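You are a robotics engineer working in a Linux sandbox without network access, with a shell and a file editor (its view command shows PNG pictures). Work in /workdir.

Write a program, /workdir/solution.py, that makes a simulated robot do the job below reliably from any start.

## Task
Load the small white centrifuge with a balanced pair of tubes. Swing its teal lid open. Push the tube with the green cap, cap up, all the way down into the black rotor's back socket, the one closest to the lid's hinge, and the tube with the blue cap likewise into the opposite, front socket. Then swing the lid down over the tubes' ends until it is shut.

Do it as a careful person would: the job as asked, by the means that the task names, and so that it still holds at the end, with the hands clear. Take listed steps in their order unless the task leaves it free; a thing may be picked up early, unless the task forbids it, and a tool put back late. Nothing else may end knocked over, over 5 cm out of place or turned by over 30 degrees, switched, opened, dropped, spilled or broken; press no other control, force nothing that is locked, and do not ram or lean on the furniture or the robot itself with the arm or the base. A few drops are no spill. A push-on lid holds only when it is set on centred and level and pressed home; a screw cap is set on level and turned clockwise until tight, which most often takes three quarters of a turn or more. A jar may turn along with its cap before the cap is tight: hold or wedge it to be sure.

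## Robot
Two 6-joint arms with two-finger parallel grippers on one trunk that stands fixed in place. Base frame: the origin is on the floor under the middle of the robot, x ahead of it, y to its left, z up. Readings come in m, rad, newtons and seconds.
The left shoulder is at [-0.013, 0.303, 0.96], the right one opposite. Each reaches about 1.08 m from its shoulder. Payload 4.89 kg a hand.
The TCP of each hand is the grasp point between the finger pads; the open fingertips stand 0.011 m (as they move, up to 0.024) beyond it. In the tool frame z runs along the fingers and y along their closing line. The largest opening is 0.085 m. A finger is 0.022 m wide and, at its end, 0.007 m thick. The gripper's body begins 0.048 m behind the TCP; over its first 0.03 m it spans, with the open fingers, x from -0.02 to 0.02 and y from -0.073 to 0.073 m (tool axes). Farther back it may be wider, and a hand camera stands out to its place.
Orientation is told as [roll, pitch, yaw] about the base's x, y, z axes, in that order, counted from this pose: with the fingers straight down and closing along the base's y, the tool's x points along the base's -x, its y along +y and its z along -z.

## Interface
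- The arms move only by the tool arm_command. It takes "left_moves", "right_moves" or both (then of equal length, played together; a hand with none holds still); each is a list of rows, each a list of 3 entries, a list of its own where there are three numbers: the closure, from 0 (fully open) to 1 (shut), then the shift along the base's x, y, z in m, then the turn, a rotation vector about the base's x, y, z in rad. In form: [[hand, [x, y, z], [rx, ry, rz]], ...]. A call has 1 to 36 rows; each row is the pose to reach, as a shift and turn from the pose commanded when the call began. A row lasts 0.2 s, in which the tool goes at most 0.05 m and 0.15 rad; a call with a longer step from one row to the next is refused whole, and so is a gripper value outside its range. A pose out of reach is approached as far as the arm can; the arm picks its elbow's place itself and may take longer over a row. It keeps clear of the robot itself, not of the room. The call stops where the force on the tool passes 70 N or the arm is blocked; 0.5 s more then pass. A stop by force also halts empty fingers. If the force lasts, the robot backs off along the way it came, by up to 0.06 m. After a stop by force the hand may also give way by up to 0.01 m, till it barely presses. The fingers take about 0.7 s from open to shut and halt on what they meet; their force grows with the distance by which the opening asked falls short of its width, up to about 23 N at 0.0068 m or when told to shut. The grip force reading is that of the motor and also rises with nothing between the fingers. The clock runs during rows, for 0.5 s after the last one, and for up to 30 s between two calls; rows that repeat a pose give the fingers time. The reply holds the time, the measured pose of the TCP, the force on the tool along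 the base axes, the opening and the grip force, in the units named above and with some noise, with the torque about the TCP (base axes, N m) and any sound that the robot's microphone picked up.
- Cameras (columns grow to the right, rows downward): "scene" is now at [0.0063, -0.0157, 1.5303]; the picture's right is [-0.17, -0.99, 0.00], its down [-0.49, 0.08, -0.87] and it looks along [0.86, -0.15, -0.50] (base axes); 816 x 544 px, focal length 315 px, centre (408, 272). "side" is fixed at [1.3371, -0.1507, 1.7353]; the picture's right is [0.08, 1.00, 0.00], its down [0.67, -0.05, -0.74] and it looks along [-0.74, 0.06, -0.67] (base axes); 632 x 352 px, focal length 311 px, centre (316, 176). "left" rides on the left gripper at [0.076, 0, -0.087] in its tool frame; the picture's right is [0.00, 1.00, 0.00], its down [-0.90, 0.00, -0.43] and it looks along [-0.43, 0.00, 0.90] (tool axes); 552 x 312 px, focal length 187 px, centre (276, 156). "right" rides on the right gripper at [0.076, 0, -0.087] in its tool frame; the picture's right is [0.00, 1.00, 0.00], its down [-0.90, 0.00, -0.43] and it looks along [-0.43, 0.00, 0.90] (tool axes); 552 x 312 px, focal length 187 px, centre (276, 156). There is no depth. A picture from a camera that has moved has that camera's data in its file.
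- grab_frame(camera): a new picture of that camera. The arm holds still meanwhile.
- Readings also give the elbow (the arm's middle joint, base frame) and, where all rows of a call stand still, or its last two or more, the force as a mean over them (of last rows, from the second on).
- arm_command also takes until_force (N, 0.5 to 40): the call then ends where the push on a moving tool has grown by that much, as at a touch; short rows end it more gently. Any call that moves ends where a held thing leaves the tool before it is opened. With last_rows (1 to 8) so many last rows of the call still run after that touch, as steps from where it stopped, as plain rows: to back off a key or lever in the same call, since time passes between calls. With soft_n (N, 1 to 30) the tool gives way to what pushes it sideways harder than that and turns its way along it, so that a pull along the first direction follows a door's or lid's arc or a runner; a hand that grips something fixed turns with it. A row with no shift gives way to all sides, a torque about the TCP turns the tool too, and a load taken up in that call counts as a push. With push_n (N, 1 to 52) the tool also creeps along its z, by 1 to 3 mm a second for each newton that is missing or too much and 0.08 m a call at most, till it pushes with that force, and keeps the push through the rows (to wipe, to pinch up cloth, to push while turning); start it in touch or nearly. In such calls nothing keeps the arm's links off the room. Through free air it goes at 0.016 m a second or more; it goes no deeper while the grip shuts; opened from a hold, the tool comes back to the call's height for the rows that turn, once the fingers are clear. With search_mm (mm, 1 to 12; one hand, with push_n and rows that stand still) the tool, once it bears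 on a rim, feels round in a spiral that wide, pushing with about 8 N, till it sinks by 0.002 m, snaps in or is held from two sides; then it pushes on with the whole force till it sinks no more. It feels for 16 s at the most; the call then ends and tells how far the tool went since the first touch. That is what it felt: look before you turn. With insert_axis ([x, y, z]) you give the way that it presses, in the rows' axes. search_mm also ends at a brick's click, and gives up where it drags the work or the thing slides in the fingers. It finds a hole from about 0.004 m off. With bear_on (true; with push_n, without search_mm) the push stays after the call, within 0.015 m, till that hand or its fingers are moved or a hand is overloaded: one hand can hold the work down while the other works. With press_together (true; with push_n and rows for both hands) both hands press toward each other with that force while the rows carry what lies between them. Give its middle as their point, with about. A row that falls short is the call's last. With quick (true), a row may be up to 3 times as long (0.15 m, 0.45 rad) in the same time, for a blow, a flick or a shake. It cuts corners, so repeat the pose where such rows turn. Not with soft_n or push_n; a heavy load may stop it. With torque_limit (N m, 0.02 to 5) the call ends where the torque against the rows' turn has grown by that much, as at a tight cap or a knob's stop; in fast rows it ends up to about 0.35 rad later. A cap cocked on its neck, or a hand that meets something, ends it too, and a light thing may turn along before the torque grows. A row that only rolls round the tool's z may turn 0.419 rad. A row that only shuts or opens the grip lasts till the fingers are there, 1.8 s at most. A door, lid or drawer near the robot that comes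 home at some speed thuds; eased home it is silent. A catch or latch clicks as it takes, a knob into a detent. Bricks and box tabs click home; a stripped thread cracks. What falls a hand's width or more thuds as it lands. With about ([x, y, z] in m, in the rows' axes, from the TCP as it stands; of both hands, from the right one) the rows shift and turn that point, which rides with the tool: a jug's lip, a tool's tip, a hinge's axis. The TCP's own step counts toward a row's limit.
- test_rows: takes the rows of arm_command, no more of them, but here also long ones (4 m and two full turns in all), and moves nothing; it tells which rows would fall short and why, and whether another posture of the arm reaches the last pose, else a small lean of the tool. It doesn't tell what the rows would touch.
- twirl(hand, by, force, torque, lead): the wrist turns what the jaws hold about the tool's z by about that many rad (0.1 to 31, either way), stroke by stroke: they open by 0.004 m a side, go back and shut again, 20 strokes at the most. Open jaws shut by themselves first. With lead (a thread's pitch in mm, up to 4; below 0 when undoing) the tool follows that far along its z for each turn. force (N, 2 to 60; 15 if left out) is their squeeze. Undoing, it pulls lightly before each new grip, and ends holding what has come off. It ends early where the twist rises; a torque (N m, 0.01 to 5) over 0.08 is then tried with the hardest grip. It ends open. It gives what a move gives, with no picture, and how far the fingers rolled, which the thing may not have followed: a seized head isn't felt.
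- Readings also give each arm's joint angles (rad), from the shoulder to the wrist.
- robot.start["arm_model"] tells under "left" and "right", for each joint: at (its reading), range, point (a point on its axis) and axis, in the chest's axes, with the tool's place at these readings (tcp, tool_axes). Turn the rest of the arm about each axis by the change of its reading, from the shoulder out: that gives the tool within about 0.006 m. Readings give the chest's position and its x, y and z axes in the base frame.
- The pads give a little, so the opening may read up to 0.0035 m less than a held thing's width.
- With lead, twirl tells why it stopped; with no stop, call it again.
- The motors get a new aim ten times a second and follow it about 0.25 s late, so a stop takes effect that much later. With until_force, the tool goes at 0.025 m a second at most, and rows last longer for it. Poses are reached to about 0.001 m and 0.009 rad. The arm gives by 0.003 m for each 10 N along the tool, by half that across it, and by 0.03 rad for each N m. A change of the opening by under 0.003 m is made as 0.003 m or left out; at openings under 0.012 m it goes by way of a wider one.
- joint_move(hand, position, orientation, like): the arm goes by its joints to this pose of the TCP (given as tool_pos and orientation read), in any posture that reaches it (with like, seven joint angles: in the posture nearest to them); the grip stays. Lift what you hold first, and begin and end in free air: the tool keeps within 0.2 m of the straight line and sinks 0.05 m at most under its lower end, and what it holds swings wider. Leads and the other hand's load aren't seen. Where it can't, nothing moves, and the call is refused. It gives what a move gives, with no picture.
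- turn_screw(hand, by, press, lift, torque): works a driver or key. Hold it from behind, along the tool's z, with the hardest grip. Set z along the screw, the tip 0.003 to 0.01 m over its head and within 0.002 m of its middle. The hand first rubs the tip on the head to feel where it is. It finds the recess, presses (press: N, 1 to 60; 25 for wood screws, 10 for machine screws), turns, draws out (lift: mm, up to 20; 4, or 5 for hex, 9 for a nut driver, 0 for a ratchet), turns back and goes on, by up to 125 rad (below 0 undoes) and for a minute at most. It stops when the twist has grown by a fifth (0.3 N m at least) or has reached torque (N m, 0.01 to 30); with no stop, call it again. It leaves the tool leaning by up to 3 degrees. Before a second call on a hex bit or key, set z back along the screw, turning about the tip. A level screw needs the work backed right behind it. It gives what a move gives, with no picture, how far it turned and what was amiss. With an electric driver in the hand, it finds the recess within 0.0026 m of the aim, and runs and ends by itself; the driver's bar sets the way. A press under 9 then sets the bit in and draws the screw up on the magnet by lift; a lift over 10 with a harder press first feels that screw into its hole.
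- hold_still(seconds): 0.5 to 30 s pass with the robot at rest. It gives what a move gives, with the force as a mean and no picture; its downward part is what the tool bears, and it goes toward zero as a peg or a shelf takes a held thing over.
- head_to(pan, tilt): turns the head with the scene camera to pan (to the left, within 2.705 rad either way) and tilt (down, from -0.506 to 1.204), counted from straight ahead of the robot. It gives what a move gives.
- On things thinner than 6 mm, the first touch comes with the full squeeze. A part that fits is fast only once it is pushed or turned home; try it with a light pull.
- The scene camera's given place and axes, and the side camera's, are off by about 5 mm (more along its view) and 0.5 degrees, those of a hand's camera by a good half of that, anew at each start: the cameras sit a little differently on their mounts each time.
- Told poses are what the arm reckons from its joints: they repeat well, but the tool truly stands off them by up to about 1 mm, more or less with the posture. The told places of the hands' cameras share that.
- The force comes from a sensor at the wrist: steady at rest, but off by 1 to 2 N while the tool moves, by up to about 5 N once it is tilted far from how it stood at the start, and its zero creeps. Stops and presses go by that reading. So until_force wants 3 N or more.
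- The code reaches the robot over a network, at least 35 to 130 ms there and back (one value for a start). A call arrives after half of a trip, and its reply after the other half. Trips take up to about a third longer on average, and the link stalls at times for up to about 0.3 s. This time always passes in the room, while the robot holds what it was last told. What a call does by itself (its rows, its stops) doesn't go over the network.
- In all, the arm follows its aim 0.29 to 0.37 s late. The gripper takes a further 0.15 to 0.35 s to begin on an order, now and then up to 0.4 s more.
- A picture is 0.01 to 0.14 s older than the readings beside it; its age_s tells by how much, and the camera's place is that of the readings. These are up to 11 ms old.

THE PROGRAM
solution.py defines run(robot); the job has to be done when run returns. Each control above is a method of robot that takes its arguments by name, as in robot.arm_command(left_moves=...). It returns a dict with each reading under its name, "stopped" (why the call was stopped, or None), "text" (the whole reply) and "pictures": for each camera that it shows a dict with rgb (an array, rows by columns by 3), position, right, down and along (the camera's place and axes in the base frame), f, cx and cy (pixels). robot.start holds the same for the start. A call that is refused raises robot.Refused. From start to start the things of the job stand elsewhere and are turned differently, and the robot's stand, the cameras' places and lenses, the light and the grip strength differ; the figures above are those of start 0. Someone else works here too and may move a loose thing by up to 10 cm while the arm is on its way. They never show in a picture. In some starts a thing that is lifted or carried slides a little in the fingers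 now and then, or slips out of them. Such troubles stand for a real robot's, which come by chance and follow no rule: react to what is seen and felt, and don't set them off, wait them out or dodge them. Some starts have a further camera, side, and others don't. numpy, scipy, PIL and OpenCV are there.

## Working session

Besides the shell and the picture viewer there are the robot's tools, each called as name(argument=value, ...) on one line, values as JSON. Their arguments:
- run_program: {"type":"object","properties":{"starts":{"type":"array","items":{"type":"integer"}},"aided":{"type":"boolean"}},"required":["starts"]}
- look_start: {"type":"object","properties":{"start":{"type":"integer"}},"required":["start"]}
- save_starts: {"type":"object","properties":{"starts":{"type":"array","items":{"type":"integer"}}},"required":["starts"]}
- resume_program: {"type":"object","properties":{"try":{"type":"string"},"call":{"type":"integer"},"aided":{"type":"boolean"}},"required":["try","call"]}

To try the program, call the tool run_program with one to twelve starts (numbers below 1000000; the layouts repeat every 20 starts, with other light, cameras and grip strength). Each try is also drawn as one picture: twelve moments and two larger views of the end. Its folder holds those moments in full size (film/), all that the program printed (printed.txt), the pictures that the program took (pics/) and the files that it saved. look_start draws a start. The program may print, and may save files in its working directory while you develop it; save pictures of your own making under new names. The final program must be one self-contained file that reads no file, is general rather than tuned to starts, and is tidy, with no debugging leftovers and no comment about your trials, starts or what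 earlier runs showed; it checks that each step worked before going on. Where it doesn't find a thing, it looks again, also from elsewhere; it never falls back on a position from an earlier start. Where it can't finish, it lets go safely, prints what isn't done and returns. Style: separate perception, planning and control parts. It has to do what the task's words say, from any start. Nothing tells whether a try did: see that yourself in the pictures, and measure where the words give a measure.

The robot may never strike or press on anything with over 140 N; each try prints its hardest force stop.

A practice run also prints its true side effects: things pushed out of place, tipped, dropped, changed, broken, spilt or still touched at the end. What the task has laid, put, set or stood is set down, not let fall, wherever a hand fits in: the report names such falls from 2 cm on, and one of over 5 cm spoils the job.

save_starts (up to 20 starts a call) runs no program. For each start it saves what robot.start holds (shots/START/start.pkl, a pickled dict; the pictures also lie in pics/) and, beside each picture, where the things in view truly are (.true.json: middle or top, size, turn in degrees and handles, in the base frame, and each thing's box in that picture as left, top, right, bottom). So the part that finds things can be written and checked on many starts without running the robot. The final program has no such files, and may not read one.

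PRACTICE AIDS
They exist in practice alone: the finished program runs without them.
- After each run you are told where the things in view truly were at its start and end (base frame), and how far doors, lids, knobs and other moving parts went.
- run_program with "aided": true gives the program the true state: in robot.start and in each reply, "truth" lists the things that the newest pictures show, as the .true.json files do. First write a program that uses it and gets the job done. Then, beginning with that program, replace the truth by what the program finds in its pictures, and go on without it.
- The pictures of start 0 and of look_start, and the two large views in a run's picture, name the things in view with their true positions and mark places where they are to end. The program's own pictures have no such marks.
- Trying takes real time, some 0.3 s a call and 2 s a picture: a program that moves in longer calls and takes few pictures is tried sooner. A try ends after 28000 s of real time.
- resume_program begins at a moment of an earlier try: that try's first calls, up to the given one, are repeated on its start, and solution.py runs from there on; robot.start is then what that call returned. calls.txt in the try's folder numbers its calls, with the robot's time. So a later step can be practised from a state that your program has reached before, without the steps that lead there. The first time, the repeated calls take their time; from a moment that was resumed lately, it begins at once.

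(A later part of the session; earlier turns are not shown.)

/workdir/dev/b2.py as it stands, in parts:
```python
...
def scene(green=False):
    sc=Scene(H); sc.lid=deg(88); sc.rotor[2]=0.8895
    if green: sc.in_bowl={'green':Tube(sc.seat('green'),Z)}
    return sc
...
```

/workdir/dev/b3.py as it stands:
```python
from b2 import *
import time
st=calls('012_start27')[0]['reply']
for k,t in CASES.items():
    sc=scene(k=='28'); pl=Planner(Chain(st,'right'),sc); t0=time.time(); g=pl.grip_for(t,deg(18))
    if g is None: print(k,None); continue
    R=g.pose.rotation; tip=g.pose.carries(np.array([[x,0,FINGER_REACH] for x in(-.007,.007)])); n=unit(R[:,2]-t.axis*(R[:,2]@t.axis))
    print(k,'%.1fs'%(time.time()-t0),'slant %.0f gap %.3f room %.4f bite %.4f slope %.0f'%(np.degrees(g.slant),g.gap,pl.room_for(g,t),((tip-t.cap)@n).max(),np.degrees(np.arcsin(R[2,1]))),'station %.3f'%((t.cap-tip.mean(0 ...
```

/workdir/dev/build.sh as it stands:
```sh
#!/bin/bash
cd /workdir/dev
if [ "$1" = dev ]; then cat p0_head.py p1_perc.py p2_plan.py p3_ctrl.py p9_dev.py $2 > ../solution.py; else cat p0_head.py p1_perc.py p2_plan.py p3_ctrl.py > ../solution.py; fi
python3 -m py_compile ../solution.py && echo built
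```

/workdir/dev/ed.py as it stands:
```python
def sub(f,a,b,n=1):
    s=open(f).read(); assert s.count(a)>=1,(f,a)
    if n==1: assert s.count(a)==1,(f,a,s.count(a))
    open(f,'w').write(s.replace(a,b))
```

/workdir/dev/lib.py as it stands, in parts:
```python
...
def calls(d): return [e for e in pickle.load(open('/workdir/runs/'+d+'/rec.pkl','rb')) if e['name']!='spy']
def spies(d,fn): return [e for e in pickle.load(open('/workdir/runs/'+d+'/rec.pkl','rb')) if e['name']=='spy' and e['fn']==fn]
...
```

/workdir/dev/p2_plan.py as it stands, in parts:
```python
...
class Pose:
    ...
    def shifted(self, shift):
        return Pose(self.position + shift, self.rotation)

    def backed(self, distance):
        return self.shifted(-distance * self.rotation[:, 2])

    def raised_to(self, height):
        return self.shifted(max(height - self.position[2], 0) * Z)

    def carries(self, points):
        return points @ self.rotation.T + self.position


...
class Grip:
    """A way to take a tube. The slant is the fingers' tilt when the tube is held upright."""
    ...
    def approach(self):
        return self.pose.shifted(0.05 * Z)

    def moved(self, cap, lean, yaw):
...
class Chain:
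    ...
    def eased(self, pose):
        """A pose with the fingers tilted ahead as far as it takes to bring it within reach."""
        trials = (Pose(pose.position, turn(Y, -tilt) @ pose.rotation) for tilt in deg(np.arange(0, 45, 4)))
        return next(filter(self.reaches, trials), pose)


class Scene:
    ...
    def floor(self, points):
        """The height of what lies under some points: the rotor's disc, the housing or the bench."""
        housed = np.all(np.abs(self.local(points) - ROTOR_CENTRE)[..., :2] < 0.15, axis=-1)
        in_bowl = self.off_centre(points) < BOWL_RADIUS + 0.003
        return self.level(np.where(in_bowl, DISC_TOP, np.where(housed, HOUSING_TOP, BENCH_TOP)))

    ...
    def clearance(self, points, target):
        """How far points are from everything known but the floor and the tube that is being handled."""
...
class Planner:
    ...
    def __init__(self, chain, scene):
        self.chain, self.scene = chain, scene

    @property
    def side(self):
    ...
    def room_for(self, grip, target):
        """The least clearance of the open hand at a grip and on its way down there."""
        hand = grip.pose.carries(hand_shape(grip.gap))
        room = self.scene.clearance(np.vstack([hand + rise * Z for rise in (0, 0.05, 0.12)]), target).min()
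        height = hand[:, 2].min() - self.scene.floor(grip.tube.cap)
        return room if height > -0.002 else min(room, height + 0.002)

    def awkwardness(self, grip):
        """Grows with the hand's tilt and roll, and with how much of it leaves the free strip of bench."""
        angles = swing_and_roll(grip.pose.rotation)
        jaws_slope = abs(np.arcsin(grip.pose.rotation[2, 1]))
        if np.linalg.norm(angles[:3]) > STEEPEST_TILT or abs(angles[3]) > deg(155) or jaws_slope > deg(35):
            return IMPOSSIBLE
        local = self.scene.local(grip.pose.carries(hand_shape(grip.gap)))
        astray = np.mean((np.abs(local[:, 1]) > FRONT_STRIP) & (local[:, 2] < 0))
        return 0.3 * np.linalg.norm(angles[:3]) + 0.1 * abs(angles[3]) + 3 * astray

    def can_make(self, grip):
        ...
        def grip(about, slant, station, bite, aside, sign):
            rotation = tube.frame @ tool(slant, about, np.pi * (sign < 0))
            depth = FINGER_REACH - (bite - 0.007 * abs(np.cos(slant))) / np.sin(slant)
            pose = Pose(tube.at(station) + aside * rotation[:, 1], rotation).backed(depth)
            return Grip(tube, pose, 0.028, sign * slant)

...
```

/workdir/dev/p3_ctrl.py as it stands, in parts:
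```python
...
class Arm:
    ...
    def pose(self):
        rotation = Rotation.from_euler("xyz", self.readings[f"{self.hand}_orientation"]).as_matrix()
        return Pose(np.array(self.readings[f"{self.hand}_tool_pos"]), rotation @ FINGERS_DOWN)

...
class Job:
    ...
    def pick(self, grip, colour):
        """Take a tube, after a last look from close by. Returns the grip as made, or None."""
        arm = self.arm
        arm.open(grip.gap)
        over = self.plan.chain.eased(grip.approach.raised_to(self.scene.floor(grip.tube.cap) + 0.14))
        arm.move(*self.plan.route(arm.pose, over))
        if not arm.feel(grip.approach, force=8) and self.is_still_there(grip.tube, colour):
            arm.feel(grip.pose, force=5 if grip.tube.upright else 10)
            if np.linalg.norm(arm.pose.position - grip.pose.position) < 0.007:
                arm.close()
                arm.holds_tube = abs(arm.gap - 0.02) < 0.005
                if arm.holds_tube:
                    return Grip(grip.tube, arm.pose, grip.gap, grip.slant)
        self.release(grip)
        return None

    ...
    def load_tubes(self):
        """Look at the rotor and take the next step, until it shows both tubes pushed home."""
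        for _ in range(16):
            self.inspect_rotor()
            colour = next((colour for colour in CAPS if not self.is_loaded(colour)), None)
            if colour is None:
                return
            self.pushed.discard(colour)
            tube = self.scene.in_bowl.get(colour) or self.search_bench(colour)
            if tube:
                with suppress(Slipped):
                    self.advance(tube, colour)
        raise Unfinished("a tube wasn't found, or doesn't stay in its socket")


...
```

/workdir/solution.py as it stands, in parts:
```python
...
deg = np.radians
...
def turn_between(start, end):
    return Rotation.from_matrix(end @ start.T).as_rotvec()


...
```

```bash
cd /workdir/dev && python3 ev.py 017_start30 | cut -c1-300 | head -8; python3 rs.py 017_start30 0 22 | cut -c1-260; cat rv.py
```

```text
/017_start30 
   1 inspect_rotor g[ 0.982 -0.13   0.859][0.55 0.84 0.  ](1.4) grip:90 8 pick 
   13 inspect_rotor g[ 0.982 -0.13   0.858][ 0.55  0.84 -0.  ](1.3) grip:90 20 pick 
   25 inspect_rotor g[ 0.982 -0.13   0.859][0.55 0.84 0.  ](1.3) grip:90 32 pick 
   37 inspect_rotor g[ 0.981 -0.131  0.86 ][0.55 0.83 0.  ](1.4) grip:90 44 pick 
   49 inspect_rotor g[ 0.981 -0.13   0.86 ][0.55 0.83 0.  ](1.4) grip:86 56 pick 
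   61 inspect_rotor g[ 0.981 -0.131  0.859][ 0.56  0.83 -0.  ](1.4) grip:90 68 pick 
   73 inspect_rotor g[ 0.981 -0.13   0.859][0.55 0.84 0.  ](1.4) grip:87 80 pick 
import sys,pickle,numpy as np
from PIL import Image, ImageDraw
# rv.py out cols scale crop|- run:n,n,n ...
out,cols,sc,crop=sys.argv[1],int(sys.argv[2]),float(sys.argv[3]),sys.argv[4]
ims=[]
for a in sys.argv[5:]:
    d,ns=a.split(':'); rec=[e for e in pickle.load(open('/workdir/runs/'+d+'/rec.pkl','rb')) if e['name']!='spy']
    for n in ns.split(','):
        e=rec[int(n)]; p=e['reply']['pictures']; im=Image.fromarray(np.asarray(p[e['kw'].get('camera',list(p)[0])]['rgb']))
        if crop!='-': im=im.crop(tuple(map(int,crop.split(','))))
        ims.append((im,d+':'+n))
W=int(ims[0][0].width*sc);H=int(ims[0][0].height*sc)
M=Image.new('RGB',(W*cols,H*((len(ims)+cols-1)//cols)))
for i,(im,f) in enumerate(ims):
    k=min(W/im.width,H/im.height); im=im.resize((int(im.width*k),int(im.height*k)),Image.BICUBIC)
    ImageDraw.Draw(im).text((3,3),f,fill=(255,0,255)); M.paste(im,((i%cols)*W,(i//cols)*H))
M.save(out)Traceback (most recent call last):
  File "/workdir/dev/rs.py", line 31, in <module>
    if __name__=='__main__': main(sys.argv[1],*map(int,sys.argv[2:]))
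                             ~~~~^^^^^^^^^^^^^^^^^^^^^^^^^^^^^^^^^^^^
  File "/workdir/dev/rs.py", line 13, in main
    rec=load(d)
  File "/workdir/dev/rs.py", line 3, in load
    def load(d): return pickle.load(open(d+'/rec.pkl','rb'))
                                    ~~~~^^^^^^^^^^^^^^^^^^^
FileNotFoundError: [Errno 2] No such file or directory: '017_start30/rec.pkl'
```

```bash
cd /workdir/dev && python3 rs.py ../runs/017_start30 7 14 | cut -c1-260; python3 - <<'E'
from lib import *
for s in spies('017_start30','grip_for')[:3]: print(s['out'])
r=calls('017_start30')
for n in range(8,13): print(n,r[n]['reply']['text'][:300])
E
```

```text
7   look right load_tubes/inspect_rotor/look_round/look_from
      spy fit_rotor [] [ 0.8805 -0.0996  0.8905 -0.0012 -0.    ] [0.98] [ 0.8  0.1  3.7 -1.5  0.8  0.6] dt 0.2
      spy fit_tube ['green'] cap [ 0.9817 -0.1303  0.8591] axis [0.55 0.84 0.  ] 1.403 dt 0.3
      spy grip_for [] at [ 0.9498 -0.1563  0.88  ] z [ 0.4  -0.27 -0.88] x [-0.55 -0.83  0.01] gap 0.028 slant 90 dt 3.4
8 135 load_tubes/advance/pick/open r 2 [ 0.8701 -0.0995  1.0011] F [0.  0.3 0.4] w 0.0284  
9 142 load_tubes/advance/pick/move r 32 [ 0.9501 -0.1567  0.9927] F [-0.3  0.7  1.3] w 0.0284  
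10 145 load_tubes/advance/pick/feel r 14 [ 0.9499 -0.1559  0.9546] F [-0.5  0.1  3.2] w 0.0284 stopped in row 11 (right hand): the force on the tool change 
11 146 load_tubes/advance/pick/release/open r 2 [ 0.9499 -0.156   0.9549] F [-0.7  0.4  2. ] w 0.0284  
12 148 load_tubes/advance/pick/release/move r 6 [ 0.9497 -0.156   1.0045] F [-0.4  0.2  0.7] w 0.0284  
13 150 load_tubes/inspect_rotor/open r 2 [ 0.9497 -0.156   1.0043] F [-0.4  0.2  0.8] w 0.0850  
14 154 load_tubes/inspect_rotor/look_round/look_from/move r 16 [ 0.8701 -0.0995  1.002 ] F [-0.2  0.2  1. ] w 0.0850  
{'tube': {'cap': array([ 0.9817, -0.1303,  0.8591]), 'axis': array([0.5483, 0.8363, 0.    ])}, 'pose': {'position': array([ 0.9498, -0.1563,  0.88  ]), 'rotation': array([[-0.5509, -0.7341,  0.3969],
       [-0.8346,  0.4814, -0.268 ],
       [ 0.0057, -0.4789, -0.8779]])}, 'gap': 0.028, 'slant': np.float64(1.5643077650337216)}
{'tube': {'cap': array([ 0.9818, -0.1302,  0.8585]), 'axis': array([ 0.5465,  0.8374, -0.    ])}, 'pose': {'position': array([ 0.951 , -0.1552,  0.8796]), 'rotation': array([[-0.547 , -0.7376,  0.3958],
       [-0.8371,  0.4814, -0.2599],
       [ 0.0011, -0.4735, -0.8808]])}, 'gap': 0.028, 'slant': np.float64(1.5694987779677556)}
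{'tube': {'cap': array([ 0.9816, -0.1302,  0.859 ]), 'axis': array([0.5494, 0.8355, 0.    ])}, 'pose': {'position': array([ 0.9499, -0.1562,  0.88  ]), 'rotation': array([[-0.5528, -0.7353,  0.392 ],
       [-0.8333,  0.4836, -0.2681],
       [ 0.0076, -0.4748, -0.88  ]])}, 'gap': 0.028, 'slant': np.float64(1.562205235222049)}
8 clock: 135.0
left_tool_pos: [0.33, 0.4197, 1.4002]
left_orientation: [0.0, 0.0, 0.0]
left_force: [0.5, -0.1, -0.1]
left_mean force: [0.47, -0.18, -0.17]
left_ft_torque: [0.04, 0.09, -0.02]
left_gripper_width: 0.0853
left_gripper_force: 0.0
left_joint angles: [-0.518, -0.333, 0.0, 1.107, 0.773, 1.571
9 clock: 142.1
left_tool_pos: [0.33, 0.4198, 1.4002]
left_orientation: [0.0, 0.0, 0.0]
left_force: [0.2, -0.1, -0.1]
left_ft_torque: [0.0, 0.04, 0.0]
left_gripper_width: 0.0853
left_gripper_force: 0.0
left_joint angles: [-0.518, -0.333, 0.0, 1.107, 0.773, 1.571, -0.52]
left_elbow: [-0.0572, 0.3451, 1.
10 clock: 144.9
left_tool_pos: [0.33, 0.4197, 1.4002]
left_orientation: [0.0, 0.0, 0.0]
left_force: [0.3, -0.2, -0.4]
left_ft_torque: [0.02, 0.04, 0.0]
left_gripper_width: 0.0853
left_gripper_force: 0.0
left_joint angles: [-0.518, -0.333, 0.0, 1.107, 0.773, 1.571, -0.52]
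left_elbow: [-0.058, 0.3451, 1.
11 clock: 146.0
left_tool_pos: [0.3299, 0.4198, 1.4002]
left_orientation: [0.0, 0.0, 0.0]
left_force: [0.3, -0.1, -0.2]
left_mean force: [0.32, -0.16, -0.32]
left_ft_torque: [0.02, 0.05, 0.0]
left_gripper_width: 0.0853
left_gripper_force: 0.0
left_joint angles: [-0.518, -0.333, 0.0, 1.107, 0.773, 1.571
12 clock: 147.9
left_tool_pos: [0.33, 0.4197, 1.4002]
left_orientation: [0.0, 0.0, 0.0]
left_force: [0.4, 0.0, -0.4]
left_ft_torque: [0.0, 0.05, 0.0]
left_gripper_width: 0.0853
left_gripper_force: 0.0
left_joint angles: [-0.518, -0.333, 0.0, 1.107, 0.773, 1.571, -0.52]
left_elbow: [-0.058, 0.3451, 1.36
```

```bash
cd /workdir/dev && cat > /tmp/e.py <<'E'
from ed import sub
f='p2_plan.py'
sub(f,"        return self.pose.shifted(0.05 * Z)\n","        return self.pose.backed(0.015).shifted(0.035 * Z)\n")
sub(f,'''        room = self.scene.clearance(np.vstack([hand + rise * Z for rise in (0, 0.05, 0.12)]), target).min()
''','''        way = grip.approach.position - grip.pose.position
        points = np.vstack([hand + shift for shift in (0, way / 2, way, way + 0.07 * Z)])
        room = self.scene.clearance(points, target).min()
''')
f='p3_ctrl.py'
sub(f,'''        over = self.plan.chain.eased(grip.approach.raised_to(self.scene.floor(grip.tube.cap) + 0.14))
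''','''        over = self.plan.chain.eased(grip.approach.raised_to(self.scene.floor(grip.tube.cap) + 0.14))
''')
E
PYTHONPATH=. python3 /tmp/e.py; python3 b3.py; ./build.sh dev x_res.py; sed -i 's/for _ in range(16):/for _ in range(5):/' ../solution.py
```

```text
15 4.1s slant 79 gap 0.028 room -0.0013 bite -0.0008 slope -26 station 0.057 [-17. -23.   0. -76.] True
16 3.8s slant -102 gap 0.028 room 0.0023 bite 0.0050 slope -12 station 0.008 [-16.   8.   0. -19.] True
19 4.0s slant 84 gap 0.028 room -0.0003 bite -0.0021 slope -28 station 0.047 [-20. -20.   0. -50.] True
23 4.0s slant -96 gap 0.028 room -0.0039 bite 0.0012 slope -25 station 0.014 [13. 25.  0. 89.] True
24 4.2s slant -85 gap 0.028 room 0.0014 bite 0.0030 slope -23 station 0.038 [-18.  15.   0.  52.] True
27 4.2s slant 93 gap 0.028 room 0.0029 bite 0.0049 slope -15 station 0.043 [-10. -12.   0. -38.] True
28 3.7s slant 92 gap 0.028 room 0.0005 bite 0.0050 slope 4 station 0.048 [ 4. -2.  0.  1.] True
29 3.8s slant -98 gap 0.028 room -0.0023 bite 0.0021 slope -27 station 0.041 [-25. -12.   0. -10.] True
30 4.2s slant 88 gap 0.028 room 0.0008 bite -0.0029 slope -26 station 0.036 [-17. -19.   0. -55.] True
32 2.7s slant 103 gap 0.028 room -0.0035 bite 0.0045 slope -24 station 0.067 [-24. -12.   0.   2.] True
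built
```

resume_program(try="012_start30", call=58, aided=true)

```text
start 30: the program ran to its end; ended at 256 s after 65 calls; force stops 0; side effects: none; picture: runs/018_start30/film.png
truly, at the start (base frame, m): centrifuge lid middle [0.885, -0.1, 0.957], turned to -0.0 degrees (shut 0.0, open 95.0); suspension tube middle [0.47, -0.073, 0.787], turned 180.0 degrees; suspension tube middle [0.47, 0.047, 0.787], turned 180.0 degrees
truly, at the end (base frame, m): centrifuge lid middle [1.043, -0.1, 1.117], turned to 89.3 degrees (shut 0.0, open 95.0); suspension tube middle [0.942, -0.099, 0.892], turned 105.0 degrees; centrifuge back socket top [0.942, -0.1, 0.85], turned -90.0 degrees; suspension tube middle [0.818, -0.1, 0.892], turned 100.0 degrees; centrifuge front socket top [0.818, -0.101, 0.85], turned -90.0 degrees; centrifuge rotor middle [0.88, -0.1, 0.851], turned to 0.3 degrees (shut 0.0, open 360.0); centrifuge timer dial middle [0.677, -0.17, 0.826], turned to 0.0 degrees (shut 0.0, open 120.0); centrifuge start key middle [0.664, -0.04, 0.802], slid to -0.0 (shut 0.0, open 0.003); mortar middle [0.7, -0.38, 0.785], turned 180.0 degrees
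truly, parts that move: centrifuge lid turns from 0 (shut) to 95 (open) degrees: -0 at the start, -0 to 89.3 on the way, 89.3 at the end; centrifuge start key slides from 0 (shut) to 3 (open) mm: -0 at the start, -0 to -0 on the way, -0 at the end; centrifuge timer dial turns from 0 (shut) to 120 (open) degrees: 0 at the start, 0 to 0 on the way, 0 at the end; planetary mill timer dial turns from 0 (shut) to 120 (open) degrees: 0 at the start, 0 to 0 on the way, 0 at the end; centrifuge rotor turns from 0 (shut) to 360 (open) degrees: 0 at the start, 0 to 0.3 on the way, 0.3 at the end; centrifuge power switch turns from -7 (shut) to 7 (open) degrees: -7 at the start, -7 to -7 on the way, -7 at the end
```

```bash
cd /workdir/dev && python3 ev.py 018_start30 | cut -c1-300; cat > res.sh <<'E'
#!/bin/bash
python3 mkres.py $1 $2 && ./build.sh dev x_res.py; sed -i 's/for _ in range(16):/for _ in range(7):/' ../solution.py
E
chmod +x res.sh; ./res.sh 012_start27 58
```

```text
/018_start30 
   1 inspect_rotor 8 search_bench g[ 0.472 -0.074  0.825](1.9) grip:22 19 pick 25 insert 27 push_home 
   30 inspect_rotor g[ 0.943 -0.099  0.929](1.7) 37 search_bench b[0.471 0.047 0.825](1.9) grip:15 48 pick 54 insert 56 push_home 
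   59 inspect_rotor g[ 0.943 -0.099  0.929](1.7) b[ 0.819 -0.099  0.928](1.6)
built
```

resume_program(try="012_start27", call=58, aided=true)

```text
start 27: the program ran to its end; ended at 455 s after 142 calls; force stops 0; side effects: none; picture: runs/019_start27/film.png
truly, at the start (base frame, m): centrifuge lid middle [0.885, -0.15, 0.957], turned to -0.0 degrees (shut 0.0, open 95.0); suspension tube middle [0.533, -0.19, 0.787], turned 180.0 degrees; suspension tube middle [0.533, -0.07, 0.787], turned 180.0 degrees
truly, at the end (base frame, m): centrifuge lid middle [1.042, -0.15, 1.117], turned to 88.8 degrees (shut 0.0, open 95.0); suspension tube middle [0.942, -0.15, 0.892], turned 30.0 degrees; centrifuge back socket top [0.942, -0.15, 0.85], turned -90.0 degrees; suspension tube middle [0.819, -0.151, 0.892], turned 101.0 degrees; centrifuge front socket top [0.818, -0.15, 0.85], turned -90.0 degrees; centrifuge rotor middle [0.88, -0.15, 0.851], turned to 0.1 degrees (shut 0.0, open 360.0); centrifuge timer dial middle [0.677, -0.22, 0.826], turned to -0.0 degrees (shut 0.0, open 120.0); centrifuge start key middle [0.664, -0.09, 0.802], slid to -0.0 (shut 0.0, open 0.003); mortar middle [0.7, -0.43, 0.785], turned 180.0 degrees; suspension tube middle [0.533, -0.151, 0.787], turned 163.0 degrees; suspension tube middle [0.532, -0.111, 0.787], turned -170.0 degrees; spin rack middle [0.532, -0.131, 0.76], turned -90.0 degrees
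truly, parts that move: centrifuge lid turns from 0 (shut) to 95 (open) degrees: -0 at the start, -0 to 88.8 on the way, 88.8 at the end; centrifuge timer dial turns from 0 (shut) to 120 (open) degrees: -0 at the start, -0 to -0 on the way, -0 at the end; centrifuge start key slides from 0 (shut) to 3 (open) mm: -0 at the start, -0 to -0 on the way, -0 at the end; planetary mill timer dial turns from 0 (shut) to 120 (open) degrees: 0 at the start, 0 to 0 on the way, 0 at the end; milling pedestal second drawer slides from 0 (shut) to 330 (open) mm: 0 at the start, 0 to 0 on the way, 0 at the end; centrifuge rotor turns from 0 (shut) to 360 (open) degrees: -0.1 at the start, -0.1 to 0.1 on the way, 0.1 at the end; centrifuge power switch turns from -7 (shut) to 7 (open) degrees: -7 at the start, -7 to -7 on the way, -7 at the end; planetary mill start key slides from 0 (shut) to 3 (open) mm: -0 at the start, -0 to -0 on the way, -0 at the end
```

```bash
cd /workdir/dev && ./res.sh 012_start28 88
```

```text
built
```

resume_program(try="012_start28", call=88, aided=true)

```text
start 28: the program ran to its end; ended at 527 s after 135 calls; force stops 0; side effects: none; picture: runs/020_start28/film.png
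truly, at the start (base frame, m): centrifuge lid middle [0.885, -0.2, 0.957], turned to -0.0 degrees (shut 0.0, open 95.0); suspension tube middle [0.47, -0.142, 0.787], turned 180.0 degrees; suspension tube middle [0.47, -0.022, 0.787], turned 180.0 degrees
truly, at the end (base frame, m): centrifuge lid middle [1.038, -0.2, 1.117], turned to 87.5 degrees (shut 0.0, open 95.0); suspension tube middle [0.941, -0.198, 0.892], turned 102.0 degrees; centrifuge back socket top [0.942, -0.198, 0.85], turned -88.0 degrees; suspension tube middle [0.818, -0.202, 0.892], turned 1.0 degrees; centrifuge front socket top [0.818, -0.203, 0.85], turned -88.0 degrees; centrifuge rotor middle [0.88, -0.2, 0.851], turned to 2.2 degrees (shut 0.0, open 360.0); centrifuge timer dial middle [0.677, -0.27, 0.826], turned to 0.0 degrees (shut 0.0, open 120.0); centrifuge power switch middle [0.8, -0.032, 0.795], turned to -7.0 degrees (shut -7.0, open 7.0); centrifuge start key middle [0.664, -0.14, 0.802], slid to -0.0 (shut 0.0, open 0.003); mortar middle [0.7, -0.48, 0.785], turned 180.0 degrees
truly, parts that move: centrifuge lid turns from 0 (shut) to 95 (open) degrees: -0 at the start, -0 to 87.5 on the way, 87.5 at the end; centrifuge timer dial turns from 0 (shut) to 120 (open) degrees: 0 at the start, 0 to 0 on the way, 0 at the end; centrifuge start key slides from 0 (shut) to 3 (open) mm: -0 at the start, -0 to -0 on the way, -0 at the end; centrifuge power switch turns from -7 (shut) to 7 (open) degrees: -7 at the start, -7 to -7 on the way, -7 at the end; planetary mill timer dial turns from 0 (shut) to 120 (open) degrees: 0 at the start, 0 to 0 on the way, 0 at the end; milling pedestal second drawer slides from 0 (shut) to 330 (open) mm: 0 at the start, 0 to 0 on the way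, 0 at the end; centrifuge rotor turns from 0 (shut) to 360 (open) degrees: 0.5 at the start, 0.5 to 3.1 on the way, 2.2 at the end
```

```bash
cd /workdir/dev && ./res.sh 012_start29 58
```

```text
built
```

resume_program(try="012_start29", call=58, aided=true)

```text
start 29: the program ran to its end; ended at 544 s after 176 calls; force stops 0; side effects: none; picture: runs/021_start29/film.png
truly, at the start (base frame, m): centrifuge lid middle [0.885, -0.2, 0.957], turned to -0.0 degrees (shut 0.0, open 95.0); suspension tube middle [0.47, -0.334, 0.787], turned 180.0 degrees; suspension tube middle [0.47, -0.214, 0.787], turned 180.0 degrees
truly, at the end (base frame, m): centrifuge lid middle [1.039, -0.2, 1.117], turned to 88.0 degrees (shut 0.0, open 95.0); suspension tube middle [0.942, -0.203, 0.892], turned -74.0 degrees; centrifuge back socket top [0.942, -0.203, 0.85], turned -93.0 degrees; suspension tube middle [0.818, -0.197, 0.892], turned 104.0 degrees; centrifuge front socket top [0.818, -0.198, 0.85], turned -93.0 degrees; centrifuge rotor middle [0.88, -0.2, 0.851], turned to -2.6 degrees (shut 0.0, open 360.0); centrifuge timer dial middle [0.677, -0.27, 0.826], turned to 0.0 degrees (shut 0.0, open 120.0); centrifuge start key middle [0.664, -0.14, 0.802], slid to -0.0 (shut 0.0, open 0.003); centrifuge power switch middle [0.8, -0.032, 0.795], turned to -7.0 degrees (shut -7.0, open 7.0); mortar middle [0.7, -0.48, 0.785], turned 180.0 degrees
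truly, parts that move: centrifuge lid turns from 0 (shut) to 95 (open) degrees: -0 at the start, -0 to 88 on the way, 88 at the end; centrifuge timer dial turns from 0 (shut) to 120 (open) degrees: 0 at the start, 0 to 0 on the way, 0 at the end; centrifuge start key slides from 0 (shut) to 3 (open) mm: -0 at the start, -0 to -0 on the way, -0 at the end; centrifuge power switch turns from -7 (shut) to 7 (open) degrees: -7 at the start, -7 to -7 on the way, -7 at the end; planetary mill timer dial turns from 0 (shut) to 120 (open) degrees: 0 at the start, 0 to 0 on the way, 0 at the end; powder bench breaker lever turns from -28 (shut) to 28 (open) degrees: 28 at the start, 28 to 28 on the way, 28 at the end; milling pedestal second drawer slides from 0 (shut) to 330 (open) mm: 0 at the start, 0 to 0 on the way, 0 at the end; centrifuge rotor turns from 0 (shut) to 360 (open) degrees: 0 at the start, -3.4 to 0 on the way, -2.6 at the end
Stopped: a tube wasn't found, or doesn't stay in its socket. Not done: load the blue tube, shut the lid.
```

```bash
cd /workdir/dev && ./res.sh 012_start32 59
```

```text
built
```

resume_program(try="012_start32", call=59, aided=true)

```text
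start 32: the program ran to its end; ended at 376 s after 94 calls; force stops 0; side effects: none; picture: runs/022_start32/film.png
truly, at the start (base frame, m): centrifuge lid middle [0.885, -0.1, 0.957], turned to -0.0 degrees (shut 0.0, open 95.0); suspension tube middle [0.615, -0.14, 0.787], turned 180.0 degrees; suspension tube middle [0.615, -0.02, 0.787], turned 180.0 degrees
truly, at the end (base frame, m): centrifuge lid middle [1.041, -0.1, 1.117], turned to 88.5 degrees (shut 0.0, open 95.0); suspension tube middle [0.944, -0.141, 0.861], turned -101.0 degrees; centrifuge back socket top [0.942, -0.107, 0.85], turned -96.0 degrees; suspension tube middle [0.615, -0.02, 0.787], turned 180.0 degrees; centrifuge rotor middle [0.88, -0.1, 0.851], turned to -6.0 degrees (shut 0.0, open 360.0); centrifuge timer dial middle [0.677, -0.17, 0.826], turned to 0.0 degrees (shut 0.0, open 120.0); centrifuge start key middle [0.664, -0.04, 0.802], slid to -0.0 (shut 0.0, open 0.003)
truly, parts that move: centrifuge lid turns from 0 (shut) to 95 (open) degrees: -0 at the start, -0 to 88.5 on the way, 88.5 at the end; centrifuge timer dial turns from 0 (shut) to 120 (open) degrees: 0 at the start, 0 to 0 on the way, 0 at the end; centrifuge start key slides from 0 (shut) to 3 (open) mm: -0 at the start, -0 to -0 on the way, -0 at the end; planetary mill timer dial turns from 0 (shut) to 120 (open) degrees: 0 at the start, 0 to 0 on the way, 0 at the end; powder bench breaker lever turns from -28 (shut) to 28 (open) degrees: 28 at the start, 28 to 28 on the way, 28 at the end; powder bench breaker test key slides from 0 (shut) to 3 (open) mm: -0 at the start, -0 to -0 on the way, -0 at the end; milling pedestal second drawer slides from 0 (shut) to 330 (open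) mm: 0 at the start, 0 to 0 on the way, 0 at the end; centrifuge rotor turns from 0 (shut) to 360 (open) degrees: -0.1 at the start, -6 to -0.1 on the way, -6 at the end
Stopped: a tube wasn't found, or doesn't stay in its socket. Not done: load the green tube, load the blue tube, shut the lid.
```

```bash
cd /workdir/dev && python3 ev.py 019 020 021 022 | cut -c1-260
```

```text
/019_start27 
   1 inspect_rotor g[ 0.972 -0.178  0.86 ][0.79 0.62 0.  ](1.2) grip:93 8 pick 13 set_down 
   17 inspect_rotor 24 search_bench g[0.595 0.017 0.751][ 0.51  0.86 -0.  ](1.6) grip:90 37 pick 43 set_down 
   48 inspect_rotor 56 search_bench g[ 0.429 -0.173  0.751][ 0.49 -0.87  0.  ](1.5) grip:55 67 pick 73 set_down 
   77 inspect_rotor 85 search_bench g[ 0.402 -0.262  0.818](1.8) grip:18 96 pick 102 insert 104 push_home 
   107 inspect_rotor g[ 0.943 -0.152  0.927](1.7) 114 search_bench b[ 0.533 -0.072  0.823](1.9) grip:15 125 pick 131 insert 133 push_home 
   136 inspect_rotor g[ 0.942 -0.152  0.927](1.6) b[ 0.82  -0.152  0.926](1.6)
/020_start28 
   1 inspect_rotor g[ 0.941 -0.199  0.926](1.7) b[ 0.96  -0.229  0.861][ 1.   -0.02  0.  ](1.1) grip:94 8 pick 13 set_down 
   17 inspect_rotor g[ 0.94  -0.196  0.926](1.7) 24 search_bench b[ 0.591 -0.024  0.75 ][0.49 0.87 0.  ](1.7) grip:90 37 pick 
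   43 inspect_rotor g[ 0.941 -0.196  0.926](1.7) 50 search_bench b[ 0.574 -0.174  0.75 ][ 0.56 -0.83  0.  ](1.7) grip:90 61 pick 67 set_down 
   71 inspect_rotor g[ 0.941 -0.196  0.926](1.7) 78 search_bench b[ 0.524 -0.256  0.75 ][0.49 0.87 0.  ](1.8) grip:55 89 pick 95 set_down 
   99 inspect_rotor g[ 0.941 -0.196  0.926](1.7) 107 search_bench b[ 0.404 -0.246  0.816](1.8) grip:15 118 pick 124 insert 126 push_home 
   129 inspect_rotor g[ 0.941 -0.197  0.926](1.7) b[ 0.818 -0.2    0.926](1.5)
/021_start29 
   1 inspect_rotor g[ 0.881 -0.308  0.849][-0.91 -0.37 -0.21](1.3) grip:-98 8 pick 
   14 inspect_rotor g[ 0.881 -0.308  0.849][-0.91 -0.36 -0.23](1.3) grip:-97 21 pick 26 set_down 
   30 inspect_rotor 38 search_bench g[ 0.562 -0.028  0.75 ][-0.48  0.88  0.  ](1.6) grip:55 49 pick 
   55 inspect_rotor 62 search_bench g[0.596 0.041 0.75 ][0.45 0.89 0.  ](1.7) grip:110 77 pick 83 set_down 
   87 inspect_rotor 94 search_bench g[ 0.449 -0.059  0.751][-0.51  0.86  0.  ](1.6) grip:55 105 pick 111 set_down 
   115 inspect_rotor 123 search_bench g[ 0.397 -0.133  0.817](1.6) grip:15 134 pick 140 insert 142 push_home 
   145 inspect_rotor g[ 0.942 -0.202  0.927](1.7) 152 search_bench b[ 0.47  -0.213  0.823](1.9) grip:15 163 pick 169 insert 171 push_home
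/022_start32 
   1 inspect_rotor g[ 0.982 -0.139  0.863][ 0.99 -0.14 -0.  ](1.7) grip:111 8 pick 
   14 inspect_rotor g[ 0.981 -0.14   0.862][ 0.99 -0.15 -0.  ](1.7) grip:111 21 pick 
   27 inspect_rotor g[ 0.98  -0.143  0.863][ 0.98 -0.18 -0.  ](1.6) grip:111 34 pick 
   40 inspect_rotor g[ 0.98  -0.145  0.862][ 0.98 -0.2  -0.  ](1.6) grip:113 47 pick 
   53 inspect_rotor g[ 0.979 -0.146  0.863][ 0.98 -0.2  -0.  ](1.6) grip:111 60 pick 
   66 inspect_rotor g[ 0.979 -0.146  0.862][ 0.98 -0.21 -0.  ](1.6) grip:113 73 pick 
   79 inspect_rotor g[ 0.978 -0.147  0.862][ 0.98 -0.22 -0.  ](1.7) grip:113 86 pick
```

```bash
cd /workdir/dev; python3 rs.py ../runs/020_start28 34 50 | cut -c1-230; echo; python3 rs.py ../runs/021_start29 46 55 | cut -c1-230; echo; python3 rs.py ../runs/022_start32 7 13 | cut -c1-230
```

```text
34   look right load_tubes/search_bench/look_round/look_from
35 282 load_tubes/search_bench/look_round/look_from/move r 14 [ 0.5975 -0.0588  0.8896] F [ 0.2  0.6 -0.4] w 0.0851  
36   look right load_tubes/search_bench/look_round/look_from
      spy fit_tube ['blue'] cap [ 0.5906 -0.024   0.7496] axis [0.49 0.87 0.  ] 1.739 dt 0.3
      spy fit_rack [] [ 0.4696 -0.0812  0.7371  1.5733  0.    ] dt 0.1
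      spy grip_for [] at [ 0.5734 -0.0545  0.7636] z [ 0.  0. -1.] x [-0.49 -0.87 -0.  ] gap 0.042 slant 90 dt 0.1
37 285 load_tubes/advance/pick/open r 2 [ 0.5975 -0.0589  0.8898] F [ 0.2  0.8 -0.1] w 0.0422  
38 288 load_tubes/advance/pick/move r 13 [ 0.5734 -0.055   0.8797] F [0.8 0.2 0.2] w 0.0422  
39 292 load_tubes/advance/pick/feel r 15 [ 0.5731 -0.054   0.8136] F [0.2 0.5 0.1] w 0.0422  
40   look right load_tubes/advance/pick/is_still_there
      spy refit_tube ['blue'] cap [ 0.591  -0.0229  0.7496] axis [0.52 0.86 0.  ] 0.0 dt 0.0
41 293 load_tubes/advance/pick/release/open r 2 [ 0.5732 -0.054   0.8138] F [0.  0.5 0.5] w 0.0422  
42 295 load_tubes/advance/pick/release/move r 6 [ 0.5726 -0.0541  0.8634] F [ 0.9  1.1 -0.8] w 0.0422  
43 297 load_tubes/inspect_rotor/open r 2 [ 0.5725 -0.054   0.8633] F [ 0.5  1.5 -0.9] w 0.0851  
44 302 load_tubes/inspect_rotor/look_round/look_from/move r 22 [ 0.8711 -0.1998  0.9999] F [0.2 0.7 0.5] w 0.0851  
45   look right load_tubes/inspect_rotor/look_round/look_from
46 307 load_tubes/inspect_rotor/look_round/look_from/move r 17 [ 0.8704 -0.2001  0.9998] F [ 0.8  0.6 -0.4] w 0.0851  
47   look right load_tubes/inspect_rotor/look_round/look_from
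48 311 load_tubes/inspect_rotor/look_round/look_from/move r 17 [ 0.87   -0.2001  0.9995] F [-0.1  1.   0. ] w 0.0851  
49   look right load_tubes/inspect_rotor/look_round/look_from
      spy fit_rotor [] [ 0.8797 -0.1989  0.8876  0.0499  0.    ] [0.93] [-0.2  0.  -1.3  0.5 -0.1 -0.5] dt 0.2
      spy fit_tube ['green'] cap [ 0.9406 -0.1961  0.9262] axis [0. 0. 1.] 1.674 dt 0.2
50 313 load_tubes/search_bench/open r 2 [ 0.87   -0.2     0.9996] F [ 0.2  0.8 -0.2] w 0.0851  

46   look right load_tubes/search_bench/look_round/look_from
47 249 load_tubes/search_bench/look_round/look_from/move r 14 [ 0.5625 -0.0598  0.8888] F [ 0.   0.2 -0.1] w 0.0853  
48   look right load_tubes/search_bench/look_round/look_from
      spy fit_tube ['green'] cap [ 0.5615 -0.0285  0.7501] axis [-0.48  0.88  0.  ] 1.566 dt 0.3
      spy fit_rack [] [ 0.4699 -0.2731  0.7392  1.5696 -0.    ] dt 0.1
      spy grip_for [] at [ 0.5599 -0.0256  0.7662] z [ 0.28 -0.5  -0.82] x [ 0.39 -0.72  0.57] gap 0.042 slant 55 dt 0.1
49 251 load_tubes/advance/pick/open r 2 [ 0.5625 -0.0598  0.8888] F [ 0.3 -0.7 -0.1] w 0.0415  
50 256 load_tubes/advance/pick/move r 18 [ 0.5562 -0.0179  0.8789] F [-0.9 -0.2 -2.3] w 0.0415  
51 259 load_tubes/advance/pick/feel r 15 [ 0.5556 -0.0182  0.8134] F [-0.9  0.4 -2.1] w 0.0415  
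52   look right load_tubes/advance/pick/is_still_there
      spy refit_tube ['green'] cap [ 0.5621 -0.0289  0.7501] axis [-0.5   0.87  0.  ] 0.0 dt 0.0
53 261 load_tubes/advance/pick/release/open r 2 [ 0.5556 -0.0182  0.8136] F [-0.9  0.2 -2.1] w 0.0415  
54 262 load_tubes/advance/pick/release/move r 6 [ 0.5552 -0.0182  0.864 ] F [-1.4  0.3 -2.8] w 0.0415  
55 264 load_tubes/inspect_rotor/open r 2 [ 0.5552 -0.0182  0.8639] F [-1.2  0.3 -3.2] w 0.0853  

7   look right load_tubes/inspect_rotor/look_round/look_from
      spy fit_rotor [] [ 0.8794 -0.1012  0.8895 -0.0025 -0.    ] [0.98] [ 2.9  3.1  3.9  0.1 -2.3 -0.2] dt 0.2
      spy fit_tube ['green'] cap [ 0.9819 -0.139   0.8628] axis [ 0.99 -0.14 -0.  ] 1.653 dt 0.3
      spy grip_for [] at [ 0.968  -0.1356  0.8818] z [ 0.35 -0.09 -0.93] x [-0.92  0.11 -0.36] gap 0.028 slant 111 dt 2.6
8 136 load_tubes/advance/pick/open r 2 [ 0.8691 -0.1013  1.0012] F [-0.8  0.3  0.7] w 0.0276  
9 141 load_tubes/advance/pick/move r 23 [ 0.9632 -0.1346  0.9902] F [-0.5  0.2  0.2] w 0.0276  
10 145 load_tubes/advance/pick/feel r 13 [ 0.9624 -0.1342  0.9314] F [-1.1 -0.1  0.6] w 0.0276  
11 147 load_tubes/advance/pick/feel r 11 [ 0.9681 -0.1359  0.8929] F [ 3.  -1.5  0.4] w 0.0276 stopped in row 10 (right hand): the force on the tool change 
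12 148 load_tubes/advance/pick/release/open r 2 [ 0.9679 -0.1353  0.894 ] F [ 5.1 -1.8  0.9] w 0.0272  
13 150 load_tubes/advance/pick/release/move r 6 [ 0.9664 -0.1347  0.9438] F [-1.  -0.3 -0.1] w 0.0276  
```

```bash
cd /workdir/dev && cat > tr.py <<'E'
from lib import *
d=sys.argv[1]; a,b=int(sys.argv[2]),int(sys.argv[3])
for n,e in list(enumerate(calls(d)))[a:b]:
    if e['name']=='grab_frame': print(n,e['reply'].get('clock'),[(np.round(t['centre'],3).tolist(),t['yaw']) for t in e['reply'].get('truth',[]) if 'tube' in t['name'] and t['tilt']>20])
E
python3 tr.py 020_start28 15 66; echo; python3 tr.py 021_start29 28 82; python3 rv.py /tmp/m.png 2 1.3 - 020_start28:36,40 021_start29:48,52
```

```text
19 None [([0.573, -0.056, 0.751], -30.0)]
21 None [([0.573, -0.056, 0.751], -30.0)]
23 None [([0.573, -0.056, 0.751], -30.0)]
26 None [([0.573, -0.056, 0.751], -30.0)]
28 None [([0.573, -0.056, 0.751], -30.0)]
30 None [([0.573, -0.056, 0.751], -30.0)]
32 None [([0.573, -0.056, 0.751], -30.0)]
34 None [([0.573, -0.056, 0.751], -30.0)]
36 None [([0.573, -0.056, 0.751], -30.0)]
40 None [([0.555, -0.145, 0.751], 33.0)]
45 None [([0.555, -0.145, 0.751], 33.0)]
47 None [([0.555, -0.145, 0.751], 33.0)]
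49 None [([0.555, -0.145, 0.751], 33.0)]
52 None [([0.555, -0.145, 0.751], 33.0)]
54 None [([0.555, -0.145, 0.751], 33.0)]
56 None [([0.555, -0.145, 0.751], 33.0)]
58 None [([0.555, -0.145, 0.751], 33.0)]
60 None [([0.555, -0.145, 0.751], 33.0)]
64 None [([0.555, -0.145, 0.751], 33.0)]

33 None [([0.579, -0.06, 0.751], 30.0)]
35 None [([0.579, -0.06, 0.751], 30.0)]
37 None [([0.579, -0.06, 0.751], 30.0)]
40 None [([0.579, -0.06, 0.751], 30.0)]
42 None [([0.579, -0.06, 0.751], 30.0)]
44 None [([0.579, -0.06, 0.751], 30.0)]
46 None [([0.579, -0.06, 0.751], 30.0)]
48 None [([0.579, -0.06, 0.751], 30.0)]
52 None [([0.58, 0.008, 0.751], -27.0)]
57 None [([0.58, 0.008, 0.751], -27.0)]
59 None [([0.58, 0.008, 0.751], -27.0)]
61 None [([0.58, 0.008, 0.751], -27.0)]
64 None [([0.58, 0.008, 0.751], -27.0)]
66 None [([0.58, 0.008, 0.751], -27.0)]
68 None [([0.58, 0.008, 0.751], -27.0)]
70 None [([0.58, 0.008, 0.751], -27.0)]
72 None [([0.58, 0.008, 0.751], -27.0)]
74 None [([0.58, 0.008, 0.751], -27.0)]
76 None [([0.58, 0.008, 0.751], -27.0)]
80 None [([0.58, 0.008, 0.751], -27.0)]
```

View /tmp/m.png

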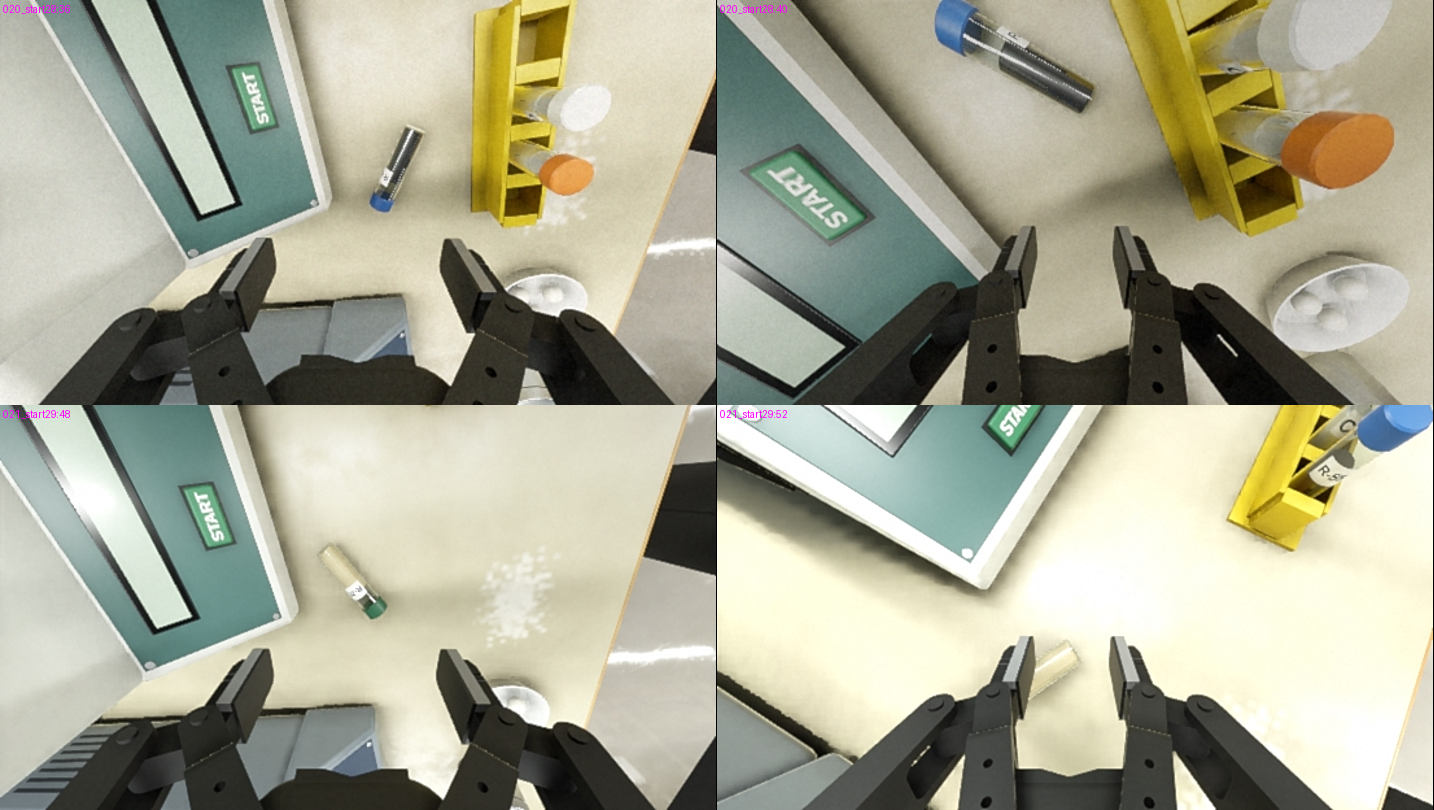

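```bash
cd /workdir/dev && cat > /tmp/e.py <<'E'
from ed import sub
f='p2_plan.py'
sub(f,'''        self.chain, self.scene = chain, scene
''','''        self.chain, self.scene = chain, scene
        self.failed_grips = []
''')
sub(f,'''        """Grows with the hand's tilt and roll, and with how much of it leaves the free strip of bench."""
''','''        """Grows with the hand's tilt and roll, its straying from the free bench, and like failures."""
''')
sub(f,'''        return 0.3 * np.linalg.norm(angles[:3]) + 0.1 * abs(angles[3]) + 3 * astray
''','''        failures = sum(grip.pose.is_near(failed.pose, 0.015, deg(25)) for failed in self.failed_grips)
        return 0.3 * np.linalg.norm(angles[:3]) + 0.1 * abs(angles[3]) + 3 * astray + 3 * failures
''')
sub(f,'''    def carries(self, points):
''','''    def is_near(self, other, distance, angle):
        return (np.linalg.norm(self.position - other.position) < distance
                and np.linalg.norm(turn_between(self.rotation, other.rotation)) < angle)

    def carries(self, points):
''')
f='p3_ctrl.py'
sub(f,'''                    return Grip(grip.tube, arm.pose, grip.gap, grip.slant)
''','''                    return Grip(grip.tube, arm.pose, grip.gap, grip.slant)
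            self.plan.failed_grips.append(grip)
''')
E
PYTHONPATH=. python3 /tmp/e.py; ./res.sh 012_start32 59; sed -i 's/for _ in range(7):/for _ in range(10):/' ../solution.py
```

```text
built
```

resume_program(try="012_start32", call=59, aided=true)

```text
start 32: the program ran to its end; ended at 480 s after 134 calls; force stops 0; side effects: pressed on centrifuge with the arm or base; picture: runs/023_start32/film.png
truly, at the start (base frame, m): centrifuge lid middle [0.885, -0.1, 0.957], turned to -0.0 degrees (shut 0.0, open 95.0); suspension tube middle [0.615, -0.14, 0.787], turned 180.0 degrees; suspension tube middle [0.615, -0.02, 0.787], turned 180.0 degrees
truly, at the end (base frame, m): centrifuge lid middle [1.041, -0.1, 1.117], turned to 88.5 degrees (shut 0.0, open 95.0); suspension tube middle [0.949, -0.128, 0.861], turned -92.0 degrees; centrifuge back socket top [0.942, -0.094, 0.85], turned -84.0 degrees; suspension tube middle [0.615, -0.02, 0.787], turned 180.0 degrees; centrifuge front socket top [0.818, -0.106, 0.85], turned -84.0 degrees; centrifuge rotor middle [0.88, -0.1, 0.851], turned to 5.5 degrees (shut 0.0, open 360.0); centrifuge timer dial middle [0.677, -0.17, 0.826], turned to 0.0 degrees (shut 0.0, open 120.0); centrifuge start key middle [0.664, -0.04, 0.802], slid to -0.0 (shut 0.0, open 0.003); suspension tube middle [0.615, -0.1, 0.787], turned 162.0 degrees; suspension tube middle [0.615, -0.06, 0.787], turned -170.0 degrees; spin rack middle [0.615, -0.08, 0.76], turned -90.0 degrees; mortar middle [0.7, -0.38, 0.785], turned 180.0 degrees
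truly, parts that move: centrifuge lid turns from 0 (shut) to 95 (open) degrees: -0 at the start, -0 to 88.5 on the way, 88.5 at the end; centrifuge rotor turns from 0 (shut) to 360 (open) degrees: -0.1 at the start, -2.2 to 8 on the way, 5.5 at the end; centrifuge timer dial turns from 0 (shut) to 120 (open) degrees: 0 at the start, 0 to 0 on the way, 0 at the end; centrifuge start key slides from 0 (shut) to 3 (open) mm: -0 at the start, -0 to -0 on the way, -0 at the end
Stopped: a tube wasn't found, or doesn't stay in its socket. Not done: load the green tube, load the blue tube, shut the lid.
```

```bash
cd /workdir/dev && python3 ev.py 023 | cut -c1-260; python3 rs.py ../runs/023_start32 7 60 | grep -E "grip_for|pick/feel|pick/close" | cut -c1-200
```

```text
/023_start32 
   1 inspect_rotor g[ 0.982 -0.139  0.862][ 0.99 -0.13 -0.  ](1.6) grip:114 8 pick 
   14 inspect_rotor g[ 0.981 -0.143  0.863][ 0.99 -0.16 -0.  ](1.6) grip:112 21 pick 
   27 inspect_rotor g[ 0.982 -0.139  0.863][ 0.99 -0.14 -0.  ](1.7) grip:113 34 pick 
   40 inspect_rotor g[ 0.981 -0.14   0.862][ 0.99 -0.14 -0.  ](1.6) grip:124 47 pick 
   53 inspect_rotor g[ 0.981 -0.139  0.863][ 0.99 -0.13 -0.  ](1.7) grip:133 60 pick !!63 stopped in row 10 (right hand): the arm was blocked (forearm on someth 
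   66 inspect_rotor g[ 0.982 -0.137  0.862][ 0.99 -0.12 -0.  ](1.6) grip:113 73 pick 
   79 inspect_rotor g[ 0.983 -0.135  0.863][ 0.99 -0.1  -0.  ](1.6) grip:108 86 pick 
   92 inspect_rotor g[ 0.984 -0.127  0.862][ 1.   -0.04 -0.  ](1.6) grip:116 99 pick 
   105 inspect_rotor g[ 0.982 -0.135  0.862][ 0.99 -0.12 -0.  ](1.6) grip:99 112 pick 
   118 inspect_rotor g[ 0.983 -0.134  0.863][ 1.   -0.09 -0.  ](1.7) grip:111 125 pick
      spy grip_for [] at [ 0.968  -0.1352  0.8811] z [ 0.4  -0.06 -0.91] x [-0.91  0.12 -0.41] gap 0.028 slant 114 dt 3.4
10 146 load_tubes/advance/pick/feel r 14 [ 0.9622 -0.1342  0.9306] F [-0.9 -0.4  1. ] w 0.0276  
11 148 load_tubes/advance/pick/feel r 11 [ 0.9683 -0.1356  0.8928] F [ 3.6 -1.1 -0.4] w 0.0272 stopped in row 10 (right hand): the force on the tool change 
      spy grip_for [] at [ 0.9136 -0.1391  0.8804] z [ 0.41  0.21 -0.89] x [-0.9   0.26 -0.35] gap 0.028 slant 112 dt 3.1
23 182 load_tubes/advance/pick/feel r 14 [ 0.9074 -0.1419  0.9287] F [-0.2 -0.3  0.5] w 0.0284  
24 184 load_tubes/advance/pick/feel r 11 [ 0.9105 -0.1399  0.9048] F [-1.5  0.3  1.6] w 0.0284 stopped in row 8 (right hand): the force on the tool changed 
      spy grip_for [] at [ 0.9683 -0.1351  0.8818] z [ 0.38 -0.07 -0.92] x [-0.92  0.12 -0.39] gap 0.028 slant 113 dt 3.0
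36 217 load_tubes/advance/pick/feel r 14 [ 0.962  -0.1338  0.9303] F [-1.2 -0.6  1.2] w 0.0280  
37 220 load_tubes/advance/pick/feel r 11 [ 0.9677 -0.1352  0.8946] F [-0.8  0.1  0.5] w 0.0280 stopped in row 10 (right hand): the force on the tool change 
      spy grip_for [] at [ 0.9321 -0.1393  0.8794] z [ 0.59  0.11 -0.8 ] x [-0.8   0.25 -0.55] gap 0.028 slant 124 dt 3.9
49 254 load_tubes/advance/pick/feel r 14 [ 0.9228 -0.141   0.9262] F [-0.6 -0.5  1.2] w 0.0280  
50 256 load_tubes/advance/pick/feel r 11 [ 0.9269 -0.14    0.9104] F [-0.2 -0.4  2.1] w 0.0284 stopped in row 7 (right hand): the force on the tool changed 
      spy grip_for [] at [ 0.9597 -0.1405  0.8822] z [ 0.7   0.12 -0.7 ] x [-0.7   0.29 -0.65] gap 0.028 slant 133 dt 4.1
```

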